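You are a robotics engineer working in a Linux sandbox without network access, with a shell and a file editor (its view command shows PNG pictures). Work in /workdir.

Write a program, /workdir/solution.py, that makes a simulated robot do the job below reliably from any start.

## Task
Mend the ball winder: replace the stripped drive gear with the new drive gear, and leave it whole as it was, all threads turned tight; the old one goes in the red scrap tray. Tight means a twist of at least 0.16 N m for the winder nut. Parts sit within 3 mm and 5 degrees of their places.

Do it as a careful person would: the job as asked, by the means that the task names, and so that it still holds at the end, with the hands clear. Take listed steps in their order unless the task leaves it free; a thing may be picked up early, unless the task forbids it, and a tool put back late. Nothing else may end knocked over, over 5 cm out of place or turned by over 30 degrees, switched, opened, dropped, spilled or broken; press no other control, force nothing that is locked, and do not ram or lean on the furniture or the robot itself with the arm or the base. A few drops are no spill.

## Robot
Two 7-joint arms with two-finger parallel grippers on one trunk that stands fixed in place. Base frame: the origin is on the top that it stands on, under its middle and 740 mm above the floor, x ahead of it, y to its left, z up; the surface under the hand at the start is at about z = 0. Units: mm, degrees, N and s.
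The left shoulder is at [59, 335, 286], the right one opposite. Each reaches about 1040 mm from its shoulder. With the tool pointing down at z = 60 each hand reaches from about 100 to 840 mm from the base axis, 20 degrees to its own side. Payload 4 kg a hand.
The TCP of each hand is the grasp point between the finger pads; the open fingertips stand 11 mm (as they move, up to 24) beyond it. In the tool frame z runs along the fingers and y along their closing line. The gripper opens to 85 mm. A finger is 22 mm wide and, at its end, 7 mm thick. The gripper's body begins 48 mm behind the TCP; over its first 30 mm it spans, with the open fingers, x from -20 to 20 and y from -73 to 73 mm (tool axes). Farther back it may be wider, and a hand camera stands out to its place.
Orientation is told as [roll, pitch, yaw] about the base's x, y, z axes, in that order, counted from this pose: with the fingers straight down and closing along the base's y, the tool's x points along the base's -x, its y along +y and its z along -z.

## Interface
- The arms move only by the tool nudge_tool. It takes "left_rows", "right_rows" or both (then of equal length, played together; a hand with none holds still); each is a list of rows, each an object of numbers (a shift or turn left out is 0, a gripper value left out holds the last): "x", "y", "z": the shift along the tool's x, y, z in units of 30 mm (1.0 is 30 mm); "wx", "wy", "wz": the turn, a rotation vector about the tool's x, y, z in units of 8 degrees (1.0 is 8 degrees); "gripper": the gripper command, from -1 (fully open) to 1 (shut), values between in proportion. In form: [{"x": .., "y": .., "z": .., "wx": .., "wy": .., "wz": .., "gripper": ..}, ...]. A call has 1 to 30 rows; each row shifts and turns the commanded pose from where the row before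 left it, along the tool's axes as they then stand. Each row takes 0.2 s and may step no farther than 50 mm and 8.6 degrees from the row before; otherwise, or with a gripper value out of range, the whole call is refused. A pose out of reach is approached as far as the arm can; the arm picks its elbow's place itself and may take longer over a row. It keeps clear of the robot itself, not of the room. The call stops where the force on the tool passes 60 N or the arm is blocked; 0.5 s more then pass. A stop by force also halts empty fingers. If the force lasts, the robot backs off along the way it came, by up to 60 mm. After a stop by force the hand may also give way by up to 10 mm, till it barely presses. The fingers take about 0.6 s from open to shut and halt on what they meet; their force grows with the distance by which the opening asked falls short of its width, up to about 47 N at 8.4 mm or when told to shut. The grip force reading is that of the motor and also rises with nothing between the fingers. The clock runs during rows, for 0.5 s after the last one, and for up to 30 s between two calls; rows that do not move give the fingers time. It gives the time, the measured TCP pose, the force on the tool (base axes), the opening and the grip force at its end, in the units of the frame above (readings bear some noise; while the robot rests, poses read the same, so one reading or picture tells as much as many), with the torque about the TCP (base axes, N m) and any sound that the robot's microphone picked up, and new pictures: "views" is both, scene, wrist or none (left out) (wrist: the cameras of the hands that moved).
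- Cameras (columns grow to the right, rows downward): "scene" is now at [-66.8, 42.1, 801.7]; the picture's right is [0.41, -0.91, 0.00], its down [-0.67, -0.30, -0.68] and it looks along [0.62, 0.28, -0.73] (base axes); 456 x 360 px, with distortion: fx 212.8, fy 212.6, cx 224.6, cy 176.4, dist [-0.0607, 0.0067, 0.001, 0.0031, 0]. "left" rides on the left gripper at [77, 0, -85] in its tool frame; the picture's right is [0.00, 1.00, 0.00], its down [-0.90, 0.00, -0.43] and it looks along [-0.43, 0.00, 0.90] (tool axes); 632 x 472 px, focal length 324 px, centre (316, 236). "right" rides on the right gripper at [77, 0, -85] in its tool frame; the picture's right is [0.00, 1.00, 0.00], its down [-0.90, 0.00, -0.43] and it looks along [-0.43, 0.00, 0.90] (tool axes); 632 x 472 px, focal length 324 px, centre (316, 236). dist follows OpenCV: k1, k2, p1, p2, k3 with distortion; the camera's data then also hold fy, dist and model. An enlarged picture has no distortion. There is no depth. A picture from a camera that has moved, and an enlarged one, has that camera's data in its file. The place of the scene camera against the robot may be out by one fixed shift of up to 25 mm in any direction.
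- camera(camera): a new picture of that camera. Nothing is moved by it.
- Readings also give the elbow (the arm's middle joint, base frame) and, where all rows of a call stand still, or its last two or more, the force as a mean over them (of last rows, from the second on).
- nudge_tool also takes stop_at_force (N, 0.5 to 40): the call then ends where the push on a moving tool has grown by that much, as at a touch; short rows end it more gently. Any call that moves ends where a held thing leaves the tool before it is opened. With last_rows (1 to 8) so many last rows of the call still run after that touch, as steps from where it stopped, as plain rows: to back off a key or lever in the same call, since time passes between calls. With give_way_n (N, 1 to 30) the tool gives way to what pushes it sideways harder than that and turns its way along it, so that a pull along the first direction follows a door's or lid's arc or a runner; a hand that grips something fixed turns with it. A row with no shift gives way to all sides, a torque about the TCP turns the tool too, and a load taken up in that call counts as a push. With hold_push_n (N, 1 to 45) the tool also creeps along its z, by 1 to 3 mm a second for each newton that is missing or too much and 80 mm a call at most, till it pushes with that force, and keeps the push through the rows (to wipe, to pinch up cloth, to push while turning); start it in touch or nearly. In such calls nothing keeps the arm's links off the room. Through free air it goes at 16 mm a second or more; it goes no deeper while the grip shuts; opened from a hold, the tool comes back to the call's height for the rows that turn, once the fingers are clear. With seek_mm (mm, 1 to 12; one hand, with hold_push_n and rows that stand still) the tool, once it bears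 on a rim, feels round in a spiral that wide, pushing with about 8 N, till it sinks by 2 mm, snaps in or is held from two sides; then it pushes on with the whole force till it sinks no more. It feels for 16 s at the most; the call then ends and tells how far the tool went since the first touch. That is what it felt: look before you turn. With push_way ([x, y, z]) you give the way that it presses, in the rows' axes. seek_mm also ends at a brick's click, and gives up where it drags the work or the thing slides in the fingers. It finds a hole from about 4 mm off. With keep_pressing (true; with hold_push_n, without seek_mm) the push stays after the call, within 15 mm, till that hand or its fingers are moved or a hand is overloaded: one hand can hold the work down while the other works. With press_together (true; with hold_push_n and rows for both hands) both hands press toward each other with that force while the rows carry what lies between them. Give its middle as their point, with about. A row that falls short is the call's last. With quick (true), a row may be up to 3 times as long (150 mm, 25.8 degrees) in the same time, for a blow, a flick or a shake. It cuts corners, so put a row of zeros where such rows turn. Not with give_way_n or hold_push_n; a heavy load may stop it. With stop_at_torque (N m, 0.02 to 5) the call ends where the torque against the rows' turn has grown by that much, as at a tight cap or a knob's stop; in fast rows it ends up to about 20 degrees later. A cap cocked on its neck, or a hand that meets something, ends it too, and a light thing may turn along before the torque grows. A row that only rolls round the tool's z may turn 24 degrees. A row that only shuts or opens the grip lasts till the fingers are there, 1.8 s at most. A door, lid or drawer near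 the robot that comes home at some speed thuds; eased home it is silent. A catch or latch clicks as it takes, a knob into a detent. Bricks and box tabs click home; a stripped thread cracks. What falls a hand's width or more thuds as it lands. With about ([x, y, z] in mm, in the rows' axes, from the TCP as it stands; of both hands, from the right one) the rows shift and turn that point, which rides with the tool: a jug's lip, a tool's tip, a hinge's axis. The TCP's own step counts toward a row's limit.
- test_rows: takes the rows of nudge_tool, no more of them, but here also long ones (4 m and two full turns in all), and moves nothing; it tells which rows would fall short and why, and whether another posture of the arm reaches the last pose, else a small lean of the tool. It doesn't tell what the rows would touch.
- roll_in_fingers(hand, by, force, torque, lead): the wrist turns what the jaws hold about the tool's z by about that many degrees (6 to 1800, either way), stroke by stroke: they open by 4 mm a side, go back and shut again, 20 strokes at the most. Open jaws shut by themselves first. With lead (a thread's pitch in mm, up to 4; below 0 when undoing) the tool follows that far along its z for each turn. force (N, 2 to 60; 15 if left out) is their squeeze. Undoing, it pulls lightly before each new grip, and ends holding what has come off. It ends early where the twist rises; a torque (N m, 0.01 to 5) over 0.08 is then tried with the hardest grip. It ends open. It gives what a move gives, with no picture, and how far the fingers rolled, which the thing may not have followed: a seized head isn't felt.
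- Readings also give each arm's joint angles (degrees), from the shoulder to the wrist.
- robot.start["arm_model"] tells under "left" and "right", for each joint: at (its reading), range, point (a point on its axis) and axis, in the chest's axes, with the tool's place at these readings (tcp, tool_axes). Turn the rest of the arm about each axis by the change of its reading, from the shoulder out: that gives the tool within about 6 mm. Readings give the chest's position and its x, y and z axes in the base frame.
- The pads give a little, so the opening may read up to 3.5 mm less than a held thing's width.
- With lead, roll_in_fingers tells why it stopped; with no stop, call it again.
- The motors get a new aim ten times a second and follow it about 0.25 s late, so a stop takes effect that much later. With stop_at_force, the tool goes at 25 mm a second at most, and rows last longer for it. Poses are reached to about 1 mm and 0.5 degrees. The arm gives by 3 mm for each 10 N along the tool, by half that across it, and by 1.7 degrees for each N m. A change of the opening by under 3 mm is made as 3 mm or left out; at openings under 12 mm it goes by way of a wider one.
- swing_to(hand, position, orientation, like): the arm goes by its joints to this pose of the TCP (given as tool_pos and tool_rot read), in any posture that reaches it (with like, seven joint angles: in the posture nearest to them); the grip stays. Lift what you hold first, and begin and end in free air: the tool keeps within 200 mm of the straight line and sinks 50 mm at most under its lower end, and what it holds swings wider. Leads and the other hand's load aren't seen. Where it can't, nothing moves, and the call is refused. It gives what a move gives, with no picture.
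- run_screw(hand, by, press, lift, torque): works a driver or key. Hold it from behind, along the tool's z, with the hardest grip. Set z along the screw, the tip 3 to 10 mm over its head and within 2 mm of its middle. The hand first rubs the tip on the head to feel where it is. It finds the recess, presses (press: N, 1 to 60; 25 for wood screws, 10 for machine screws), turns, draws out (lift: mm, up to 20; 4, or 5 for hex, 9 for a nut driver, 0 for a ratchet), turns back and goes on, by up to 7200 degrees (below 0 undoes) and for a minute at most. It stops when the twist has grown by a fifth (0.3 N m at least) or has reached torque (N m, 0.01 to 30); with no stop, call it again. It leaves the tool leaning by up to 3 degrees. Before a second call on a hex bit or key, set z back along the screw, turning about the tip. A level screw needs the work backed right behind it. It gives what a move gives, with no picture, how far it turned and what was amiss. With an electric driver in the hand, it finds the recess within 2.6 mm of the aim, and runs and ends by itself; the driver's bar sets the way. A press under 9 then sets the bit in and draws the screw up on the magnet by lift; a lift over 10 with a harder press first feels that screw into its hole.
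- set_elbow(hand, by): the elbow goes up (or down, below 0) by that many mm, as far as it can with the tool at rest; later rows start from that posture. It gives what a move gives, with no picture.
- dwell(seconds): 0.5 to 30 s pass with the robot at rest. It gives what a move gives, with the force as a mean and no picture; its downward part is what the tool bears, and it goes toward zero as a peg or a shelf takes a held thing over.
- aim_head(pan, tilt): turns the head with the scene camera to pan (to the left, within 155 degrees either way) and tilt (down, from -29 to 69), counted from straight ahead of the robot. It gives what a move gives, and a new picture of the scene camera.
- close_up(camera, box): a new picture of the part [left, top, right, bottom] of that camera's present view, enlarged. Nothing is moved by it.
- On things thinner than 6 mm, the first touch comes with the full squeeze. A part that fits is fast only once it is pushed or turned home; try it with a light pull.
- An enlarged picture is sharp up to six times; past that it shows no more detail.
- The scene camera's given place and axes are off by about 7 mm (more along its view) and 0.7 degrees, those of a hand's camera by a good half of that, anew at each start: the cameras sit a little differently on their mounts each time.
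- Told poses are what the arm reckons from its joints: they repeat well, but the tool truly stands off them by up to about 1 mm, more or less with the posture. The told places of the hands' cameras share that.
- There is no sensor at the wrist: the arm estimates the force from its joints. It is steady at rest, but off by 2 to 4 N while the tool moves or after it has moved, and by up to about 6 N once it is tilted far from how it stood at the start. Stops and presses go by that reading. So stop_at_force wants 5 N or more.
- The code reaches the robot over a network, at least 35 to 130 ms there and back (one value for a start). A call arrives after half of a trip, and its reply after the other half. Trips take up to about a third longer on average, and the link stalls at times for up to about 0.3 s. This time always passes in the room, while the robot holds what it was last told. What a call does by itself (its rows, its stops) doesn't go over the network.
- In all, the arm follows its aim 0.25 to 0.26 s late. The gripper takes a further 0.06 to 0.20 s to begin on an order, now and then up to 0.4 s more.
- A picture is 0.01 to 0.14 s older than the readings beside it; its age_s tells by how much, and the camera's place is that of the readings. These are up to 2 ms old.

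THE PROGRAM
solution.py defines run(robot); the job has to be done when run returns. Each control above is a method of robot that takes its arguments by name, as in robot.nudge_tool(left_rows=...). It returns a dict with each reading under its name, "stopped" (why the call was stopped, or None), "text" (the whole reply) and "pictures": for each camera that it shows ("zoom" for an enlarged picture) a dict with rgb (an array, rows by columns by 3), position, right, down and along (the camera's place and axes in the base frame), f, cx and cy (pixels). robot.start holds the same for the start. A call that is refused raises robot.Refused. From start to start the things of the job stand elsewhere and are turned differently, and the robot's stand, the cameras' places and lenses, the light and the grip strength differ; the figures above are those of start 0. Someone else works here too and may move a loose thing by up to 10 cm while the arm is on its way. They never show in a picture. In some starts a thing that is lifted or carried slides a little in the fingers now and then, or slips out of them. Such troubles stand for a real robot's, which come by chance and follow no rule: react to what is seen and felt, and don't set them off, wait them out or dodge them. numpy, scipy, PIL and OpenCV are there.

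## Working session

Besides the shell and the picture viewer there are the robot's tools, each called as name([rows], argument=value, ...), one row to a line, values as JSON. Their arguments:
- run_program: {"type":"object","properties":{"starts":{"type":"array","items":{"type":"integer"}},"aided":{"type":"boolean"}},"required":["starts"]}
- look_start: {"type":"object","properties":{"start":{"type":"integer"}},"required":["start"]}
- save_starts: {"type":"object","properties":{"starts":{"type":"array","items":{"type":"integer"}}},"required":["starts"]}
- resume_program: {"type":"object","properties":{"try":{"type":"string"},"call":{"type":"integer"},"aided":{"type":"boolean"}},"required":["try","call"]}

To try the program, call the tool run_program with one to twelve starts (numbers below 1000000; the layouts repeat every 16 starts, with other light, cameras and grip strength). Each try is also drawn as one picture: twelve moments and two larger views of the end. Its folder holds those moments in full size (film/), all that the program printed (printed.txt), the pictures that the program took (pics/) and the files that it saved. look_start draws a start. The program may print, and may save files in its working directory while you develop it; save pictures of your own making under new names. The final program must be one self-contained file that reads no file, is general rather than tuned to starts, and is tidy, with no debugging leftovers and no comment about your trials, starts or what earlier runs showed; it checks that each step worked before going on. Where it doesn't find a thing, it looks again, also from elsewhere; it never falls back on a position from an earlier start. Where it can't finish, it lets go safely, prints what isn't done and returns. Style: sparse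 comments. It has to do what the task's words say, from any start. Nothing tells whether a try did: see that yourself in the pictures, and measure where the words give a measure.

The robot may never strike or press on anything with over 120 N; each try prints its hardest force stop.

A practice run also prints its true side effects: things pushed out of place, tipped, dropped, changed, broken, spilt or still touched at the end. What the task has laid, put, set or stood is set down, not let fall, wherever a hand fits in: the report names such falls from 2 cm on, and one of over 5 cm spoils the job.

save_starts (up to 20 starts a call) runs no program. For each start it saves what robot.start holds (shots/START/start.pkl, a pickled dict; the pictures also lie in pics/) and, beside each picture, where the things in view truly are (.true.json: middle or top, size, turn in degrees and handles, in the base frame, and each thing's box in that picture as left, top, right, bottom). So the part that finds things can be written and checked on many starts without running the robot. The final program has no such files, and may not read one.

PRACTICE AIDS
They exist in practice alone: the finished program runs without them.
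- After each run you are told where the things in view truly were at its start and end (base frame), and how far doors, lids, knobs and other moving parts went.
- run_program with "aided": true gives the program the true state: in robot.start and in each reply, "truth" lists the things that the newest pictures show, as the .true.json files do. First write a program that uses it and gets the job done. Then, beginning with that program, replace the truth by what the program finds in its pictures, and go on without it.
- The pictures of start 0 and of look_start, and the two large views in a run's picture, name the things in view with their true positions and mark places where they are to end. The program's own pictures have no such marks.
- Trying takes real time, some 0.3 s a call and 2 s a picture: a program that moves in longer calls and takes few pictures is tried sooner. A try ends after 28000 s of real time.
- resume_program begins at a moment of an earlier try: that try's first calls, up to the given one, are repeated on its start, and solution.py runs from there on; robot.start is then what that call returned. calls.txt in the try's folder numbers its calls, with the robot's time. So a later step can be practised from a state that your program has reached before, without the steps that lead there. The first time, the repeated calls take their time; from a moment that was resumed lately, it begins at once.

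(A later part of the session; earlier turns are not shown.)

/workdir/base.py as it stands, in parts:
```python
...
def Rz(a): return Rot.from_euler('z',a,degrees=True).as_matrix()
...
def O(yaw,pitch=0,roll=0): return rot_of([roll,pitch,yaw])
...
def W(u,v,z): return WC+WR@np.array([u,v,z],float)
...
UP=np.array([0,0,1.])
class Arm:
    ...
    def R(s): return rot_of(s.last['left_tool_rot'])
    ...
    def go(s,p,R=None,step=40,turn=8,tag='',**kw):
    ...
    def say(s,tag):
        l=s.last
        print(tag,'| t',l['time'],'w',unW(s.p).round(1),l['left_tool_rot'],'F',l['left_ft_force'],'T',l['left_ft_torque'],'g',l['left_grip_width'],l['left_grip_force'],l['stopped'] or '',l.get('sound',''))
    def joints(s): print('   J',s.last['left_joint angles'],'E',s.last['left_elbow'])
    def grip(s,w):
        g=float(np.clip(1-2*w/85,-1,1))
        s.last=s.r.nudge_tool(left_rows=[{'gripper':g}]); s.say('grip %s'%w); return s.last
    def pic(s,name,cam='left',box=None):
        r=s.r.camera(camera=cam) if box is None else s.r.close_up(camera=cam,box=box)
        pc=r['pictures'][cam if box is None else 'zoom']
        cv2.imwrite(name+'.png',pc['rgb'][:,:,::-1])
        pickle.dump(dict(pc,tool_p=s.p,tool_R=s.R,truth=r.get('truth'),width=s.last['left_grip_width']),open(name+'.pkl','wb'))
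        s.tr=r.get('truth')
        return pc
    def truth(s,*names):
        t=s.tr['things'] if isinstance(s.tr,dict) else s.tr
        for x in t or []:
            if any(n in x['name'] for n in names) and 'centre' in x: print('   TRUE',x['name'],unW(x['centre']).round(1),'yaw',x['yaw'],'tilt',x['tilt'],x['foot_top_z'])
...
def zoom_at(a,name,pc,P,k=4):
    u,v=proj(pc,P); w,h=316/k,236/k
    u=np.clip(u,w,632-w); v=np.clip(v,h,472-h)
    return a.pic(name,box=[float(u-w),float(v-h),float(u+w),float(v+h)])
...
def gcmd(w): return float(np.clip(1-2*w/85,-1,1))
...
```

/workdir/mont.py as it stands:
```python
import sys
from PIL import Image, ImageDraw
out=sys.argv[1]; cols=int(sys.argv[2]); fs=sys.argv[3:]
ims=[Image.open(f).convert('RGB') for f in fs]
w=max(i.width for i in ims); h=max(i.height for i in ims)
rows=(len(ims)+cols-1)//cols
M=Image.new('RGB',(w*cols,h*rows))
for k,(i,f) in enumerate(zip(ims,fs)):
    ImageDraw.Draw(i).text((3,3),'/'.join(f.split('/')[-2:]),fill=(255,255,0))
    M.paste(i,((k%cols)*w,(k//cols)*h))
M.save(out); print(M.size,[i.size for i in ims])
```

View /workdir/pics/m.png

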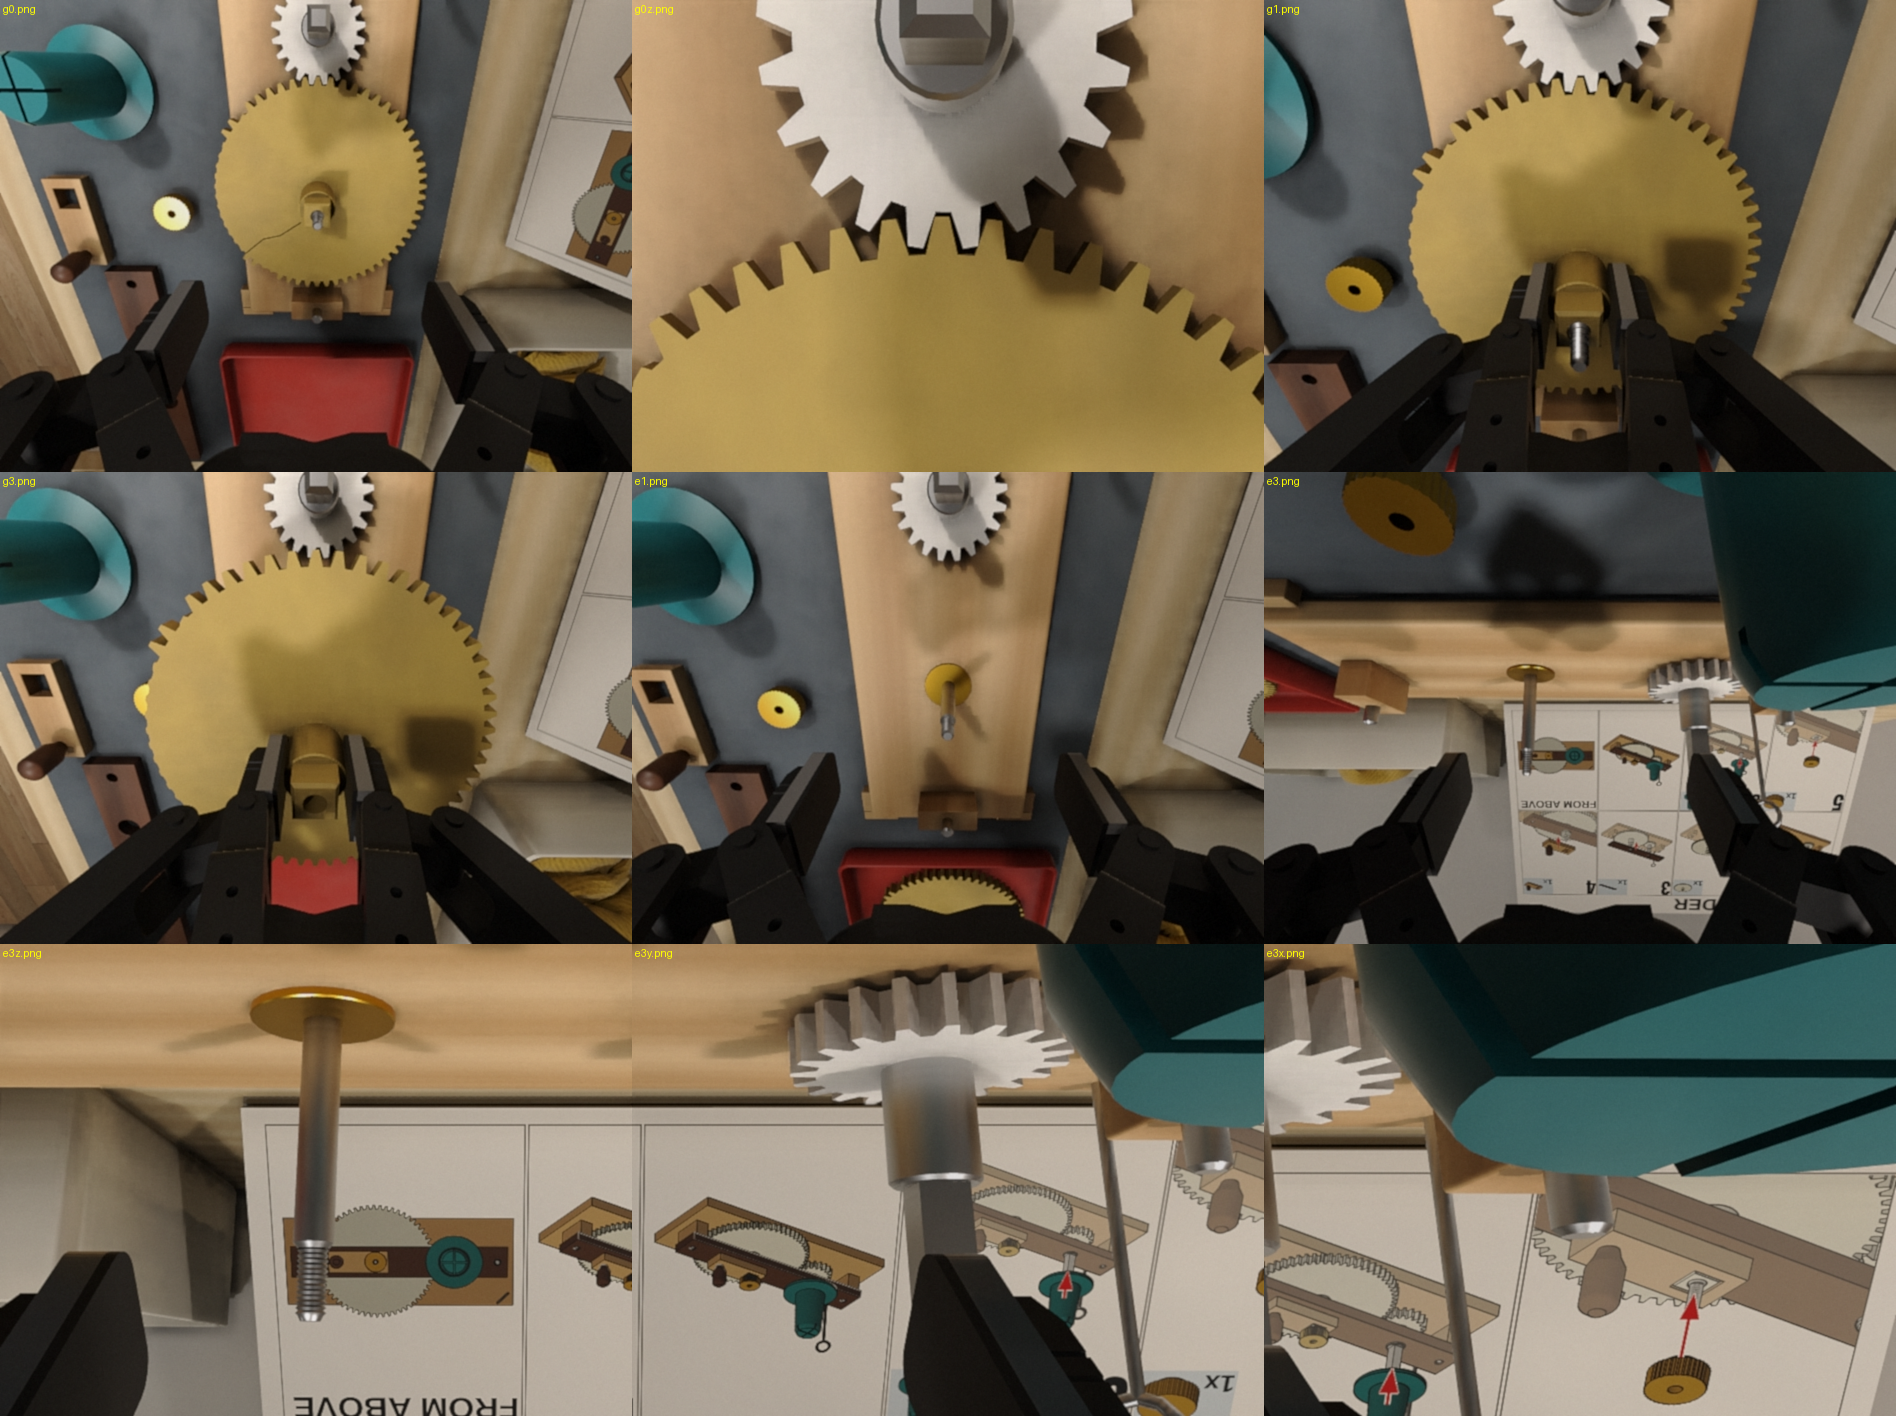

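```bash
cd /workdir; tail -2 runs/009_start0/calls.txt; cat >> base.py <<'E'
def lower(a,p,R,z0,step=1,f=7):
    a.go(p+UP*z0,R,step=10)
    a.go(p-UP*4,R,step=step,stop_at_force=f)
E
cat > solution.py <<'E'
exec(open('/workdir/base.py').read())
def run(robot):
    a=Arm(robot)
    a.go(W(60,50,200),O(-135))
    c=np.array([892,602.3,0]); R=O(-174,42)
    g=c+UP*44.5+UP*7.4-R[:,2]*23
    a.go(g+UP*120-R[:,2]*60,R); a.joints(); pc=a.pic('h0'); a.truth('new')
    a.go(g+UP*30-R[:,2]*40,R); a.joints(); pc=a.pic('h1'); zoom_at(a,'h1z',pc,c+UP*45,4)
    a.grip(50)
    g=g-UP*20
    a.go(g-R[:,2]*35,R,step=10)
    a.go(g,R,step=3,stop_at_force=8); a.joints(); a.pic('h2')
    a.grip(0); pc=a.pic('h3'); zoom_at(a,'h3z',pc,c+UP*45,3); a.truth('new')
    a.go(g+UP*10,step=3)
    a.go(g+UP*30+WR@[0,50,0],step=10); a.pic('h4'); a.truth('new')
    a.go(g+UP*125+WR@[-20,120,0],step=20); a.pic('h5'); a.truth('new'); a.joints()
    Q=Rz(-5); R2=Q@R
    g2=W(-30,0,20)+Q@(g-c)
    a.go(g2+UP*105+WR@[0,100,0],R2,step=20)
    a.go(g2+UP*68,R2,step=10); a.pic('h6'); a.truth('new','base'); a.joints()
    a.go(g2+UP*40,R2,step=1,stop_at_force=7); a.pic('h7'); a.truth('new','base')
    if a.last['stopped']: return
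    a.go(g2+UP*15,R2,step=2,stop_at_force=7); a.pic('h8'); a.truth('new','base')
    a.go(g2-UP*4,R2,step=1,stop_at_force=7); pc=a.pic('h9'); a.truth('new','base'); zoom_at(a,'h9z',pc,W(45,0,43),5)
E
```

```text
134 238.3 s close_up
135 240.9 s nudge_tool
```

resume_program(try="runs/009_start0", call=135, aided=true)

```text
start 0: the program ran to its end; ended at 271 s after 28 calls; force stops 0; side effects: bw gear is still touched; picture: runs/010_start0/film.png
truly, at the start (base frame, mm): new drive gear middle [892.0, 602.0, 34.0], turned 140.0 degrees; winder bridge middle [693.0, 453.0, 57.0], turned -135.0 degrees; winder crank middle [656.0, 415.0, 88.0], turned -135.0 degrees; winder bobbin middle [742.0, 502.0, 103.0], turned -135.0 degrees; winder nut middle [672.0, 431.0, 86.0], turned -135.0 degrees; stripped drive gear middle [672.0, 431.0, 54.0], turned -135.0 degrees; red scrap tray top [488.0, 247.0, 15.0], turned 45.0 degrees; scrap tray middle [488.0, 247.0, 22.0], turned -135.0 degrees
truly, at the end (base frame, mm): new drive gear middle [671.0, 431.0, 61.0], turned 135.0 degrees; winder bridge middle [404.0, 397.0, 17.0], turned -135.0 degrees; winder crank middle [512.0, 547.0, 34.0], turned -135.0 degrees; winder bobbin middle [615.0, 588.0, 49.0], turned -135.0 degrees; winder nut middle [577.0, 498.0, 19.0], turned -59.0 degrees; stripped drive gear middle [489.0, 249.0, 38.0], turned -135.0 degrees; red scrap tray top [488.0, 247.0, 15.0], turned 45.0 degrees; ball winder base middle [692.0, 453.0, 70.0], turned -135.0 degrees; winder board middle [651.0, 495.0, 11.0], turned -135.0 degrees; scrap tray middle [488.0, 247.0, 22.0], turned -135.0 degrees; winder leaflet middle [965.0, 356.0, 133.0], turned -134.0 degrees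; yellow baby jumper middle [681.0, 84.0, 29.0], its own corners (two of the hem, then the upper outer ends) [[702.0, 163.0, 6.0], [649.0, -41.0, 9.0], [738.0, 69.0, 8.0], [731.0, 74.0, 5.0]], the middle of its top edge [747.0, 98.0, 19.0], 21% lying open; finishing basket middle [672.0, 71.0, 40.0], turned -135.0 degrees
5] g 50.5 0.1  
 go [234.6 -25.1  49. ] | t 245.5 w [233.1 -25.6  47.5] [0.2, 41.7, -173.8] F [-2.0, -1.4, 3.4] T [0.25, 0.22, 0.25] g 50.5 0.1  
   J [-28.4, 69.6, -16.7, 52.5, 3.4, 19.0, 19.2] E [404.0, 521.9, 433.9]
grip 0 | t 246.8 w [232.7 -25.9  47.4] [0.1, 41.7, -173.8] F [-1.1, -1.4, 3.8] T [0.29, 0.31, 0.22] g 24.1 46.5  
   TRUE new drive gear [245.7 -37.2  34. ] yaw 140.0 tilt 0 [11.0, 57.0]
 go [234.6 -25.1  59. ] | t 248.4 w [233.3 -25.2  57.5] [0.2, 41.6, -173.8] F [-1.7, 0.4, 0.0] T [0.04, 0.07, -0.08] g 24.1 46.6  
 go [234.6  24.9  79. ] | t 250.2 w [233.7  24.4  78.3] [0.2, 41.7, -173.7] F [-0.7, -1.5, -0.7] T [0.16, 0.14, 0.17] g 24.1 46.2  
   TRUE new drive gear [246.4  14.5  65. ] yaw 140.0 tilt 0 [42.0, 88.0]
 go [214.6  94.9 174. ] | t 252.0 w [213.5  94.4 172.4] [0.3, 41.6, -173.8] F [-2.4, 0.1, -0.4] T [0.01, -0.05, -0.13] g 24.1 46.6  
   TRUE new drive gear [226.6  83.8 159. ] yaw 140.0 tilt 0 [136.0, 182.0]
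   J [-43.6, 53.7, -25.2, 66.4, 2.8, 24.8, 26.7] E [300.0, 566.9, 537.1]
 go [-41.1 110.7 174. ] | t 255.3 w [-42.5 111.2 174.1] [0.3, 41.8, -178.8] F [-1.2, -0.7, 0.5] T [0.17, 0.19, 0.07] g 24.1 47.1  
 go [-41.1  10.7 137. ] | t 258.1 w [-42.4  10.8 137.1] [0.4, 41.7, -178.8] F [-2.3, 1.3, 0.6] T [-0.15, 0.14, -0.1] g 24.1 46.9  
   TRUE new drive gear [-30.8  -1.1 124. ] yaw 135.0 tilt 0 [100.0, 147.0]
   TRUE ball winder base [ 0.3  0.3 70. ] yaw -135.0 tilt 0 [11.0, 128.0]
   J [-28.2, 36.0, -19.8, 113.5, -7.8, -8.7, 23.3] E [274.1, 451.2, 628.0]
 go [-41.1  10.7 109. ] | t 264.4 w [-42.5  12.1 109.1] [0.2, 41.9, -178.8] F [0.8, 2.4, 1.5] T [0.18, -0.02, 0.02] g 24.1 47.1  
   TRUE new drive gear [-30.8   0.3  96. ] yaw 135.0 tilt 0 [73.0, 120.0]
   TRUE ball winder base [ 0.3  0.3 70. ] yaw -135.0 tilt 0 [11.0, 128.0]
 go [-41.1  10.7  84. ] | t 267.7 w [-42.6  12.1  83.9] [0.3, 41.8, -178.8] F [1.4, 0.6, 2.0] T [0.13, 0.2, 0.33] g 24.1 46.9  
   TRUE new drive gear [-30.8   0.3  71. ] yaw 135.0 tilt 0 [47.0, 94.0]
   TRUE ball winder base [-0.4  1.  70. ] yaw -135.0 tilt 0 [11.0, 128.0]
 go [-41.1  10.7  65. ] | t 270.9 w [-42.5  12.1  73.9] [0.4, 41.7, -178.7] F [1.5, 1.9, 1.3] T [-0.02, 0.23, 0.12] g 24.1 46.7 stopped in row 12 (left hand): the force on the tool changed by as much as was asked; the commanded pose now lies on the row's line, as far along as the tool got 
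   TRUE new drive gear [-30.8   0.3  61. ] yaw 135.0 tilt 0 [37.0, 84.0]
   TRUE ball winder base [-0.4  1.  70. ] yaw -135.0 tilt 0 [11.0, 128.0]
```

```bash
cd /workdir/runs/010_start0; cut -c1-200 printed.txt; python3 ../../mont.py ../../pics/m.png 3 h0.png h1.png h3.png h3z.png h6.png h9z.png || python3 ../../mont.py ../../pics/m.png 3 h0.png h1.png h3.png h3z.png h6.png h7.png
```

```text
 go [ 60.  50. 200.] | t 235.7 w [ 59.1  49.8 199.2] [-0.1, -0.4, -134.9] F [-2.5, 0.6, 1.7] T [-0.18, -0.52, 0.1] g 85.3 0.1  
 go [203.4   0.1 233.6] | t 237.9 w [202.6  -0.7 232.8] [0.1, 41.4, -174.0] F [-3.0, -0.7, 3.4] T [0.12, 0.06, 0.08] g 85.3 0.0  
   J [-30.4, 51.4, -17.4, 56.5, 2.7, 33.4, 16.6] E [340.1, 499.9, 550.1]
   TRUE new drive gear [246.4 -35.   34. ] yaw 140.0 tilt 0 [11.0, 57.0]
 go [213.8  -8.3 128.7] | t 239.2 w [214.1  -9.8 130.1] [0.1, 42.0, -173.9] F [-0.9, -1.3, 4.0] T [0.04, 0.34, 0.15] g 85.3 0.2  
   J [-30.1, 59.5, -17.2, 59.6, 3.0, 21.8, 18.1] E [370.1, 516.1, 500.9]
grip 50 | t 240.8 w [212.8  -9.2 126.9] [0.2, 41.7, -173.8] F [-2.3, 0.7, 2.9] T [-0.07, 0.09, 0.05] g 50.5 0.1  
 go [216.4 -10.4  75. ] | t 242.6 w [215.1 -11.1  73.2] [0.2, 41.7, -173.8] F [-1.2, -0.7, 2.0] T [0.17, 0.06, -0.05] g 50.5 0.1  
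 go [234.6 -25.1  49. ] | t 245.5 w [233.1 -25.6  47.5] [0.2, 41.7, -173.8] F [-2.0, -1.4, 3.4] T [0.25, 0.22, 0.25] g 50.5 0.1  
   J [-28.4, 69.6, -16.7, 52.5, 3.4, 19.0, 19.2] E [404.0, 521.9, 433.9]
grip 0 | t 246.8 w [232.7 -25.9  47.4] [0.1, 41.7, -173.8] F [-1.1, -1.4, 3.8] T [0.29, 0.31, 0.22] g 24.1 46.5  
   TRUE new drive gear [245.7 -37.2  34. ] yaw 140.0 tilt 0 [11.0, 57.0]
 go [234.6 -25.1  59. ] | t 248.4 w [233.3 -25.2  57.5] [0.2, 41.6, -173.8] F [-1.7, 0.4, 0.0] T [0.04, 0.07, -0.08] g 24.1 46.6  
 go [234.6  24.9  79. ] | t 250.2 w [233.7  24.4  78.3] [0.2, 41.7, -173.7] F [-0.7, -1.5, -0.7] T [0.16, 0.14, 0.17] g 24.1 46.2  
   TRUE new drive gear [246.4  14.5  65. ] yaw 140.0 tilt 0 [42.0, 88.0]
 go [214.6  94.9 174. ] | t 252.0 w [213.5  94.4 172.4] [0.3, 41.6, -173.8] F [-2.4, 0.1, -0.4] T [0.01, -0.05, -0.13] g 24.1 46.6  
   TRUE new drive gear [226.6  83.8 159. ] yaw 140.0 tilt 0 [136.0, 182.0]
   J [-43.6, 53.7, -25.2, 66.4, 2.8, 24.8, 26.7] E [300.0, 566.9, 537.1]
 go [-41.1 110.7 174. ] | t 255.3 w [-42.5 111.2 174.1] [0.3, 41.8, -178.8] F [-1.2, -0.7, 0.5] T [0.17, 0.19, 0.07] g 24.1 47.1  
 go [-41.1  10.7 137. ] | t 258.1 w [-42.4  10.8 137.1] [0.4, 41.7, -178.8] F [-2.3, 1.3, 0.6] T [-0.15, 0.14, -0.1] g 24.1 46.9  
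   TRUE new drive gear [-30.8  -1.1 124. ] yaw 135.0 tilt 0 [100.0, 147.0]
   TRUE ball winder base [ 0.3  0.3 70. ] yaw -135.0 tilt 0 [11.0, 128.0]
   J [-28.2, 36.0, -19.8, 113.5, -7.8, -8.7, 23.3] E [274.1, 451.2, 628.0]
 go [-41.1  10.7 109. ] | t 264.4 w [-42.5  12.1 109.1] [0.2, 41.9, -178.8] F [0.8, 2.4, 1.5] T [0.18, -0.02, 0.02] g 24.1 47.1  
   TRUE new drive gear [-30.8   0.3  96. ] yaw 135.0 tilt 0 [73.0, 120.0]
   TRUE ball winder base [ 0.3  0.3 70. ] yaw -135.0 tilt 0 [11.0, 128.0]
 go [-41.1  10.7  84. ] | t 267.7 w [-42.6  12.1  83.9] [0.3, 41.8, -178.8] F [1.4, 0.6, 2.0] T [0.13, 0.2, 0.33] g 24.1 46.9  
   TRUE new drive gear [-30.8   0.3  71. ] yaw 135.0 tilt 0 [47.0, 94.0]
   TRUE ball winder base [-0.4  1.  70. ] yaw -135.0 tilt 0 [11.0, 128.0]
 go [-41.1  10.7  65. ] | t 270.9 w [-42.5  12.1  73.9] [0.4, 41.7, -178.7] F [1.5, 1.9, 1.3] T [-0.02, 0.23, 0.12] g 24.1 46.7 stopped in row 12 (left hand): the force on the tool changed by as much 
   TRUE new drive gear [-30.8   0.3  61. ] yaw 135.0 tilt 0 [37.0, 84.0]
   TRUE ball winder base [-0.4  1.  70. ] yaw -135.0 tilt 0 [11.0, 128.0]
(1896, 944) [(632, 472), (632, 472), (632, 472), (632, 472), (632, 472), (632, 472)]
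```

View /workdir/pics/m.png

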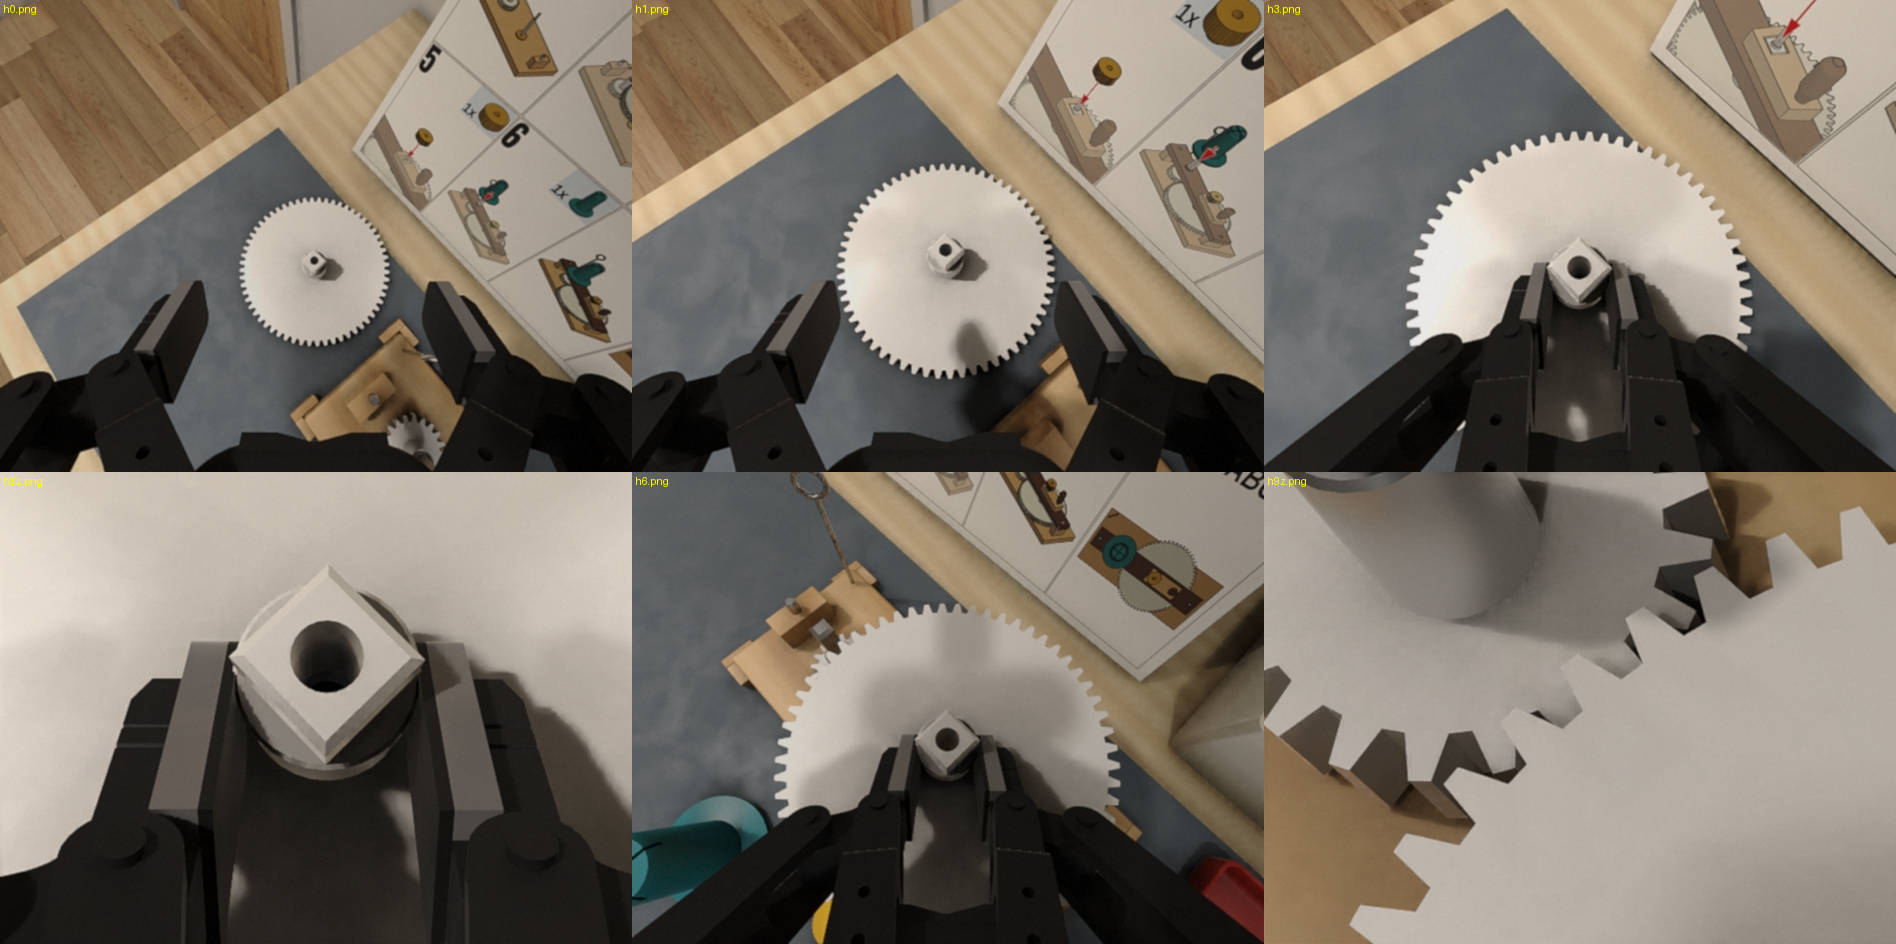

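```bash
cd /workdir; tail -1 runs/010_start0/calls.txt; cat >> base.py <<'E'
def press(a,p,R,name,z0,chunks,f=12):
    a.go(p+UP*z0,R,step=10); a.pic(name+'_hov'); a.truth(name)
    for z in chunks:
        a.go(p+UP*z,R,step=1.2,stop_at_force=f)
        if a.last['stopped']: break
    a.pic(name+'_in'); a.truth(name,'base')
E
cat > solution.py <<'E'
exec(open('/workdir/base.py').read())
def run(robot):
    a=Arm(robot)
    p=a.p
    for dz in (2,4,6,8,10):
        a.go(p-UP*dz,step=0.7)
        if a.last['left_ft_force'][2]>12: break
    pc=a.pic('h9'); a.truth('new','base'); zoom_at(a,'h9z',pc,W(45,0,43),5)
    a.grip(45); a.pic('h10'); a.truth('new','base')
    a.go(a.cp+UP*20-a.cR[:,2]*50)
    a.go(a.cp+UP*80)
    R=O(-135)
    a.go(W(-30,0,170),R); a.grip(70); pc=a.pic('h11'); a.truth('new','base','bridge','crank','nut','bobbin'); zoom_at(a,'h11z',pc,W(45,0,43),4)
    g=W(-244,165,35.5)
    a.go(g+UP*110); a.pic('bridge_0'); a.truth('bridge')
    a.go(g+UP*20,step=25); a.go(g,step=5); a.grip(0); a.pic('bridge_1'); a.truth('bridge')
    a.go(g+UP*100,step=20)
    a.go(W(-0.5,0.5,135.5),step=20)
    press(a,W(-0.5,0.5,75.5),R,'bridge',50,(30,15,8,4,-3))
    a.grip(65); a.go(a.cp+UP*60); a.pic('bridge_2'); a.truth('bridge','new','base')
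E
```

```text
163 271.0 s close_up
```

resume_program(try="runs/010_start0", call=163, aided=true)

```text
start 0: the program ran to its end; ended at 312 s after 34 calls; force stops 0; side effects: none; picture: runs/011_start0/film.png
truly, at the start (base frame, mm): new drive gear middle [892.0, 602.0, 34.0], turned 140.0 degrees; winder bridge middle [693.0, 453.0, 57.0], turned -135.0 degrees; winder crank middle [656.0, 415.0, 88.0], turned -135.0 degrees; winder bobbin middle [742.0, 502.0, 103.0], turned -135.0 degrees; winder nut middle [672.0, 431.0, 86.0], turned -135.0 degrees; stripped drive gear middle [672.0, 431.0, 54.0], turned -135.0 degrees; red scrap tray top [488.0, 247.0, 15.0], turned 45.0 degrees; scrap tray middle [488.0, 247.0, 22.0], turned -135.0 degrees
truly, at the end (base frame, mm): new drive gear middle [671.0, 431.0, 54.0], turned 135.0 degrees; winder bridge middle [693.0, 452.0, 57.0], turned -135.0 degrees; winder crank middle [512.0, 547.0, 34.0], turned -135.0 degrees; winder bobbin middle [615.0, 587.0, 49.0], turned -135.0 degrees; winder nut middle [576.0, 498.0, 19.0], turned -59.0 degrees; stripped drive gear middle [489.0, 249.0, 38.0], turned -135.0 degrees; red scrap tray top [488.0, 247.0, 15.0], turned 45.0 degrees; ball winder base middle [692.0, 452.0, 70.0], turned -135.0 degrees; winder board middle [650.0, 495.0, 11.0], turned -135.0 degrees; winder leaflet middle [965.0, 356.0, 133.0], turned -134.0 degrees; scrap tray middle [488.0, 247.0, 22.0], turned -135.0 degrees; yellow baby jumper middle [681.0, 84.0, 29.0], its own corners (two of the hem, then the upper outer ends) [[702.0, 163.0, 6.0], [649.0, -41.0, 9.0], [738.0, 69.0, 8.0], [731.0, 74.0, 5.0]], the middle of its top edge [747.0, 98.0, 19.0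], 21% lying open; finishing basket middle [672.0, 71.0, 40.0], turned -135.0 degrees
114.9  19. ] yaw -59.0 tilt 0 [11.0, 26.0]
   TRUE ball winder base [-1.1  0.3 70. ] yaw -135.0 tilt 0 [11.0, 128.0]
 go [-244.   165.   145.5] | t 286.4 w [-246.   165.2  147.4] [0.2, 0.2, -135.1] F [-1.2, -1.3, 3.1] T [0.34, -0.21, 0.02] g 70.5 0.1  
   TRUE winder bridge [-243.6  165.1   17. ] yaw -135.0 tilt 0 [11.0, 23.0]
 go [-244.   165.    55.5] | t 287.9 w [-245.3  165.1   56.5] [0.0, -0.1, -135.1] F [-2.0, 0.4, 3.6] T [0.01, -0.31, 0.11] g 70.5 0.0  
 go [-244.   165.    35.5] | t 289.2 w [-245.4  165.4   36.8] [0.0, 0.0, -135.1] F [-0.8, -1.0, 2.8] T [0.16, -0.13, 0.19] g 70.5 0.1  
grip 0 | t 290.9 w [-245.5  165.5   36.9] [0.0, 0.0, -135.1] F [-1.1, -0.8, 2.5] T [0.08, -0.21, 0.17] g 42.0 46.7  
   TRUE winder bridge [-243.6  165.1   17. ] yaw -135.0 tilt 0 [11.0, 23.0]
 go [-244.   165.   135.5] | t 292.6 w [-245.5  165.4  137.6] [0.0, 0.0, -135.1] F [-0.3, 0.3, 1.0] T [0.02, -0.01, -0.16] g 42.0 46.4  
 go [ -0.5   0.5 135.5] | t 296.3 w [ -2.9   0.4 137.5] [0.1, 0.0, -135.1] F [-2.3, 0.4, 3.3] T [-0.14, -0.26, -0.08] g 42.0 46.6  
 go [ -0.5   0.5 125.5] | t 297.1 w [ -2.7   0.2 127. ] [0.0, 0.0, -135.1] F [-2.1, -2.1, 1.6] T [0.28, -0.32, 0.13] g 42.0 46.3  
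   TRUE winder bridge [ -1.1   0.3 107. ] yaw -135.0 tilt 0 [101.0, 113.0]
 go [ -0.5   0.5 105.5] | t 301.1 w [ -2.9   0.1 106.8] [0.0, 0.0, -135.1] F [-0.2, -0.5, 1.6] T [0.16, -0.13, 0.14] g 42.0 46.6  
 go [-0.5  0.5 90.5] | t 304.3 w [-2.5  0.3 91.9] [0.0, 0.0, -135.1] F [-1.5, 0.0, 1.7] T [0.06, -0.32, 0.14] g 42.0 45.9  
 go [-0.5  0.5 83.5] | t 306.1 w [-2.7  0.5 84.3] [0.0, 0.0, -135.1] F [-0.5, -0.5, 1.7] T [0.02, -0.1, 0.15] g 42.0 46.9  
 go [-0.5  0.5 79.5] | t 307.5 w [-2.5  0.5 79.9] [0.0, 0.0, -135.1] F [-2.5, -0.4, 1.2] T [0.07, -0.32, 0.19] g 42.0 46.3  
 go [-0.5  0.5 72.5] | t 309.2 w [-1.9  0.3 79.6] [0.1, 0.2, -135.1] F [-3.8, -1.1, 12.3] T [-0.04, -0.1, 0.24] g 42.0 47.2  
   TRUE winder bridge [ 0.3  0.3 57. ] yaw -135.0 tilt 0 [51.0, 63.0]
   TRUE ball winder base [-1.1  0.3 70. ] yaw -135.0 tilt 0 [11.0, 128.0]
grip 65 | t 311.2 w [-1.9  0.2 79.5] [0.0, 0.2, -135.1] F [-1.5, 0.1, 3.1] T [-0.1, -0.13, 0.02] g 64.7 0.0  
 go [ -0.5   0.5 132.5] | t 312.1 w [ -2.7   0.7 132.6] [0.0, 0.2, -135.1] F [-2.8, -1.5, 0.4] T [0.27, -0.35, 0.14] g 64.7 0.1  
   TRUE new drive gear [-30.8   0.3  54. ] yaw 135.0 tilt 0 [31.0, 77.0]
   TRUE winder bridge [-0.4 -0.4 57. ] yaw -135.0 tilt 0 [51.0, 63.0]
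   TRUE ball winder base [-1.1  0.3 70. ] yaw -135.0 tilt 0 [11.0, 128.0]
```

```bash
cd /workdir/runs/011_start0; head -32 printed.txt | cut -c1-200
```

```text
 go [-42.6  12.   71.6] | t 272.2 w [-42.7  12.1  73.6] [0.3, 41.9, -178.7] F [2.0, 1.8, 3.8] T [0.02, 0.23, 0.16] g 24.1 46.7  
 go [-42.6  12.   69.6] | t 273.4 w [-42.7  12.3  71.8] [0.4, 41.9, -178.7] F [1.6, 1.7, 3.1] T [0.16, 0.15, 0.2] g 24.1 46.6  
 go [-42.6  12.   67.6] | t 274.6 w [-42.7  12.2  68.5] [0.4, 41.8, -178.7] F [3.0, 1.9, 1.5] T [0.03, 0.19, 0.14] g 24.1 46.9  
 go [-42.6  12.   65.6] | t 275.8 w [-42.7  11.9  67.8] [0.4, 41.8, -178.7] F [1.8, 2.0, 3.0] T [0.02, 0.24, 0.12] g 24.1 46.6  
 go [-42.6  12.   63.6] | t 276.9 w [-42.7  12.   67.4] [0.3, 41.8, -178.7] F [1.5, 1.0, 5.1] T [0.17, 0.25, 0.19] g 24.1 46.9  
   TRUE new drive gear [-30.8   0.3  54. ] yaw 135.0 tilt 0 [31.0, 77.0]
   TRUE ball winder base [-1.1  0.3 70. ] yaw -135.0 tilt 0 [11.0, 128.0]
grip 45 | t 278.5 w [-42.9  12.1  67. ] [0.3, 41.8, -178.8] F [-2.0, 0.5, 2.3] T [0.15, -0.01, 0.0] g 45.2 0.0  
   TRUE new drive gear [-30.8   0.3  54. ] yaw 135.0 tilt 0 [31.0, 77.0]
   TRUE ball winder base [-1.1  0.3 70. ] yaw -135.0 tilt 0 [11.0, 128.0]
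 go [-66.4  35.2 120.9] | t 279.6 w [-68.6  35.7 122.9] [0.3, 41.8, -178.8] F [-2.1, -0.5, 3.0] T [0.23, 0.06, 0.08] g 45.2 0.1  
 go [-66.4  35.2 200.9] | t 280.9 w [-68.2  35.6 203.3] [0.3, 41.8, -178.8] F [-0.6, 0.3, 1.9] T [-0.08, 0.17, 0.07] g 45.2 0.0  
 go [-30.  -0. 170.] | t 283.2 w [-31.8  -0.1 172.2] [0.0, 0.0, -135.1] F [-2.3, -0.5, 2.1] T [0.14, -0.43, 0.14] g 45.2 0.1  
grip 70 | t 284.2 w [-31.9  -0.1 172.4] [0.0, 0.0, -135.1] F [-1.8, 0.6, 2.4] T [0.04, -0.37, 0.09] g 70.5 0.0  
   TRUE new drive gear [-30.8   0.3  54. ] yaw 135.0 tilt 0 [31.0, 77.0]
   TRUE winder bridge [-243.6  165.1   17. ] yaw -135.0 tilt 0 [11.0, 23.0]
   TRUE winder crank [-61.2 194.8  34. ] yaw -135.0 tilt 0 [11.0, 57.0]
   TRUE winder bobbin [ 39.9 150.2  49. ] yaw -135.0 tilt 0 [11.0, 86.0]
   TRUE winder nut [-50.6 114.9  19. ] yaw -59.0 tilt 0 [11.0, 26.0]
   TRUE ball winder base [-1.1  0.3 70. ] yaw -135.0 tilt 0 [11.0, 128.0]
 go [-244.   165.   145.5] | t 286.4 w [-246.   165.2  147.4] [0.2, 0.2, -135.1] F [-1.2, -1.3, 3.1] T [0.34, -0.21, 0.02] g 70.5 0.1  
   TRUE winder bridge [-243.6  165.1   17. ] yaw -135.0 tilt 0 [11.0, 23.0]
 go [-244.   165.    55.5] | t 287.9 w [-245.3  165.1   56.5] [0.0, -0.1, -135.1] F [-2.0, 0.4, 3.6] T [0.01, -0.31, 0.11] g 70.5 0.0  
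 go [-244.   165.    35.5] | t 289.2 w [-245.4  165.4   36.8] [0.0, 0.0, -135.1] F [-0.8, -1.0, 2.8] T [0.16, -0.13, 0.19] g 70.5 0.1  
grip 0 | t 290.9 w [-245.5  165.5   36.9] [0.0, 0.0, -135.1] F [-1.1, -0.8, 2.5] T [0.08, -0.21, 0.17] g 42.0 46.7  
   TRUE winder bridge [-243.6  165.1   17. ] yaw -135.0 tilt 0 [11.0, 23.0]
 go [-244.   165.   135.5] | t 292.6 w [-245.5  165.4  137.6] [0.0, 0.0, -135.1] F [-0.3, 0.3, 1.0] T [0.02, -0.01, -0.16] g 42.0 46.4  
 go [ -0.5   0.5 135.5] | t 296.3 w [ -2.9   0.4 137.5] [0.1, 0.0, -135.1] F [-2.3, 0.4, 3.3] T [-0.14, -0.26, -0.08] g 42.0 46.6  
 go [ -0.5   0.5 125.5] | t 297.1 w [ -2.7   0.2 127. ] [0.0, 0.0, -135.1] F [-2.1, -2.1, 1.6] T [0.28, -0.32, 0.13] g 42.0 46.3  
   TRUE winder bridge [ -1.1   0.3 107. ] yaw -135.0 tilt 0 [101.0, 113.0]
 go [ -0.5   0.5 105.5] | t 301.1 w [ -2.9   0.1 106.8] [0.0, 0.0, -135.1] F [-0.2, -0.5, 1.6] T [0.16, -0.13, 0.14] g 42.0 46.6  
 go [-0.5  0.5 90.5] | t 304.3 w [-2.5  0.3 91.9] [0.0, 0.0, -135.1] F [-1.5, 0.0, 1.7] T [0.06, -0.32, 0.14] g 42.0 45.9  
```

```bash
cd /workdir; tail -1 runs/011_start0/calls.txt; cat > solution.py <<'E'
exec(open('/workdir/base.py').read())
def run(robot):
    a=Arm(robot)
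    a.cp=W(-0.5,0.5,132.5)+WR@[-1.8,0,0.8]
    R=O(-135)
    a.go(W(-20,60,150),R); a.grip(55)
    g=W(-55,195,35)
    a.go(g+UP*90); a.pic('crank_0'); a.truth('crank')
    a.go(g+UP*20,step=25); a.go(g,step=5); a.grip(0); a.pic('crank_1'); a.truth('crank')
    a.go(g+UP*90,step=20)
    a.go(W(-46.5,0,125),step=20)
    press(a,W(-46.5,0,87),R,'crank',33,(10,-4))
    a.grip(50); a.go(a.cp+UP*60); a.pic('crank_2'); a.truth('crank','new','base')
    g=W(-50.3,114.6,36)
    a.go(g+UP*100); a.pic('nut_0'); a.truth('nut')
    a.go(g+UP*20,step=25); a.go(g,step=5); a.grip(0); a.pic('nut_1'); a.truth('nut')
    a.go(g+UP*100,step=20)
    a.go(W(-30.8,0,136),step=20)
    press(a,W(-30.8,0,109),R,'nut',14,(-4,))
    a.grip(36); a.pic('nut_2'); a.truth('nut')
    a.go(W(-30.8,0,108),O(-75))
    stroke=[{'gripper':gcmd(23)}]+[{'wz':3.0}]*5+[{'gripper':gcmd(36)}]+[{'wz':-3.0}]*5
    for i in range(6):
        a.last=robot.nudge_tool(left_rows=stroke*2+[{'z':0.67/30}]); a.cp=a.cp-UP*0.67; a.say('strokes')
        if a.last['stopped']: return
        a.pic('s%d'%i); a.truth('nut')
E
```

```text
197 312.2 s camera
```

resume_program(try="runs/011_start0", call=197, aided=true)

```text
start 0: the program ran to its end; ended at 410 s after 45 calls; force stops 0; side effects: none; picture: runs/012_start0/film.png
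truly, at the start (base frame, mm): new drive gear middle [892.0, 602.0, 34.0], turned 140.0 degrees; winder bridge middle [693.0, 453.0, 57.0], turned -135.0 degrees; winder crank middle [656.0, 415.0, 88.0], turned -135.0 degrees; winder bobbin middle [742.0, 502.0, 103.0], turned -135.0 degrees; winder nut middle [672.0, 431.0, 86.0], turned -135.0 degrees; stripped drive gear middle [672.0, 431.0, 54.0], turned -135.0 degrees; red scrap tray top [488.0, 247.0, 15.0], turned 45.0 degrees; scrap tray middle [488.0, 247.0, 22.0], turned -135.0 degrees
truly, at the end (base frame, mm): new drive gear middle [672.0, 431.0, 54.0], turned 135.0 degrees; winder bridge middle [693.0, 453.0, 57.0], turned -135.0 degrees; winder crank middle [656.0, 415.0, 88.0], turned -135.0 degrees; winder bobbin middle [615.0, 587.0, 49.0], turned -135.0 degrees; winder nut middle [671.0, 431.0, 88.0], turned -41.0 degrees; stripped drive gear middle [489.0, 249.0, 38.0], turned -135.0 degrees; red scrap tray top [488.0, 247.0, 15.0], turned 45.0 degrees; ball winder base middle [693.0, 452.0, 70.0], turned -135.0 degrees; winder board middle [651.0, 495.0, 11.0], turned -135.0 degrees; scrap tray middle [488.0, 247.0, 22.0], turned -135.0 degrees; winder leaflet middle [965.0, 356.0, 133.0], turned -134.0 degrees; yellow baby jumper middle [681.0, 84.0, 29.0], its own corners (two of the hem, then the upper outer ends) [[702.0, 163.0, 6.0], [649.0, -41.0, 9.0], [738.0, 69.0, 8.0], [731.0, 74.0, 5.0]], the middle of its top edge [747.0, 98.0, 19.0], 21% lying open; finishing basket middle [672.0, 71.0, 40.0], turned -135.0 degrees
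 0.2, 3.2] T [0.09, -0.28, 0.27] g 49.9 0.0  
 go [-50.3 114.6  36. ] | t 341.7 w [-50.2 113.8  36.9] [0.0, 0.1, -135.0] F [-1.0, 0.7, 3.6] T [0.06, -0.09, 0.15] g 49.9 0.1  
grip 0 | t 343.4 w [-50.7 114.   37.1] [0.0, 0.1, -135.0] F [-1.0, 1.0, 3.9] T [0.0, -0.14, 0.14] g 26.7 46.8  
   TRUE winder nut [-50.6 113.5  19. ] yaw -59.0 tilt 0 [11.0, 26.0]
 go [-50.3 114.6 136. ] | t 345.1 w [-50.6 114.3 137.3] [-0.1, 0.0, -135.1] F [-2.3, -0.8, 1.2] T [0.19, -0.36, 0.05] g 26.7 46.9  
 go [-30.8  -0.  136. ] | t 346.8 w [-31.1  -0.8 136.8] [-0.1, 0.0, -135.1] F [-2.2, 0.4, 0.5] T [-0.07, -0.44, 0.04] g 26.7 46.2  
 go [-30.8  -0.  123. ] | t 347.8 w [-31.2  -0.2 123.9] [0.0, 0.0, -135.0] F [-2.2, 0.1, 1.3] T [0.07, -0.37, 0.18] g 26.7 47.2  
   TRUE winder nut [-30.8   0.3 106. ] yaw -59.0 tilt 0 [98.0, 113.0]
 go [-30.8  -0.  105. ] | t 351.5 w [-30.9   0.2 109.7] [-0.1, 0.1, -135.0] F [-4.6, -0.4, 8.6] T [0.16, -0.14, 0.03] g 26.7 46.6  
   TRUE winder nut [-30.8   0.3  92. ] yaw -59.0 tilt 0 [84.0, 99.0]
   TRUE ball winder base [-1.1  0.3 70. ] yaw -135.0 tilt 0 [11.0, 128.0]
grip 36 | t 353.0 w [-30.8   0.3 109.6] [-0.1, 0.1, -135.0] F [-0.4, 0.5, 3.1] T [-0.18, -0.14, 0.01] g 36.0 0.0  
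   TRUE winder nut [-30.8   0.3  92. ] yaw -59.0 tilt 0 [84.0, 99.0]
 go [-30.8  -0.  108. ] | t 355.4 w [-30.9  -0.4 109.1] [0.2, 0.0, -74.9] F [-1.5, 0.4, 2.8] T [0.1, -0.18, 0.18] g 36.0 0.0  
strokes | t 364.1 w [-30.8  -0.8 109. ] [0.1, -0.2, -74.9] F [-0.9, -0.5, 2.7] T [0.09, -0.14, 0.08] g 36.5 0.1  
   TRUE winder nut [-30.8   0.3  91. ] yaw 63.0 tilt 0 [83.0, 98.0]
strokes | t 373.3 w [-30.6  -0.5 108.4] [0.1, -0.1, -74.9] F [-0.5, -0.1, 3.4] T [0.08, -0.06, -0.01] g 36.8 0.1  
   TRUE winder nut [-30.8   0.3  90. ] yaw -170.0 tilt 0 [83.0, 98.0]
strokes | t 382.6 w [-31.1  -0.7 107.6] [0.0, 0.1, -74.8] F [-0.9, -0.2, 3.1] T [0.1, -0.08, 0.14] g 36.0 0.0  
   TRUE winder nut [-30.8   0.3  90. ] yaw -50.0 tilt 0 [82.0, 97.0]
strokes | t 391.5 w [-30.4  -0.2 106.3] [0.0, -0.2, -74.7] F [-1.2, -0.2, 2.0] T [0.03, -0.16, 0.14] g 36.0 0.0  
   TRUE winder nut [-30.8   0.3  89. ] yaw 71.0 tilt 0 [81.0, 96.0]
strokes | t 400.3 w [-30.3  -0.5 105.9] [0.1, -0.2, -75.2] F [-1.9, 0.7, 2.7] T [-0.1, -0.34, 0.08] g 36.0 0.0  
   TRUE winder nut [-30.8   0.3  88. ] yaw -168.0 tilt 0 [81.0, 96.0]
strokes | t 410.0 w [-31.2  -0.4 104. ] [0.0, -0.1, -75.1] F [-1.0, 0.8, 2.3] T [0.0, -0.01, 0.01] g 36.0 0.0  
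   TRUE winder nut [-30.8   0.3  88. ] yaw -41.0 tilt 0 [80.0, 95.0]
```

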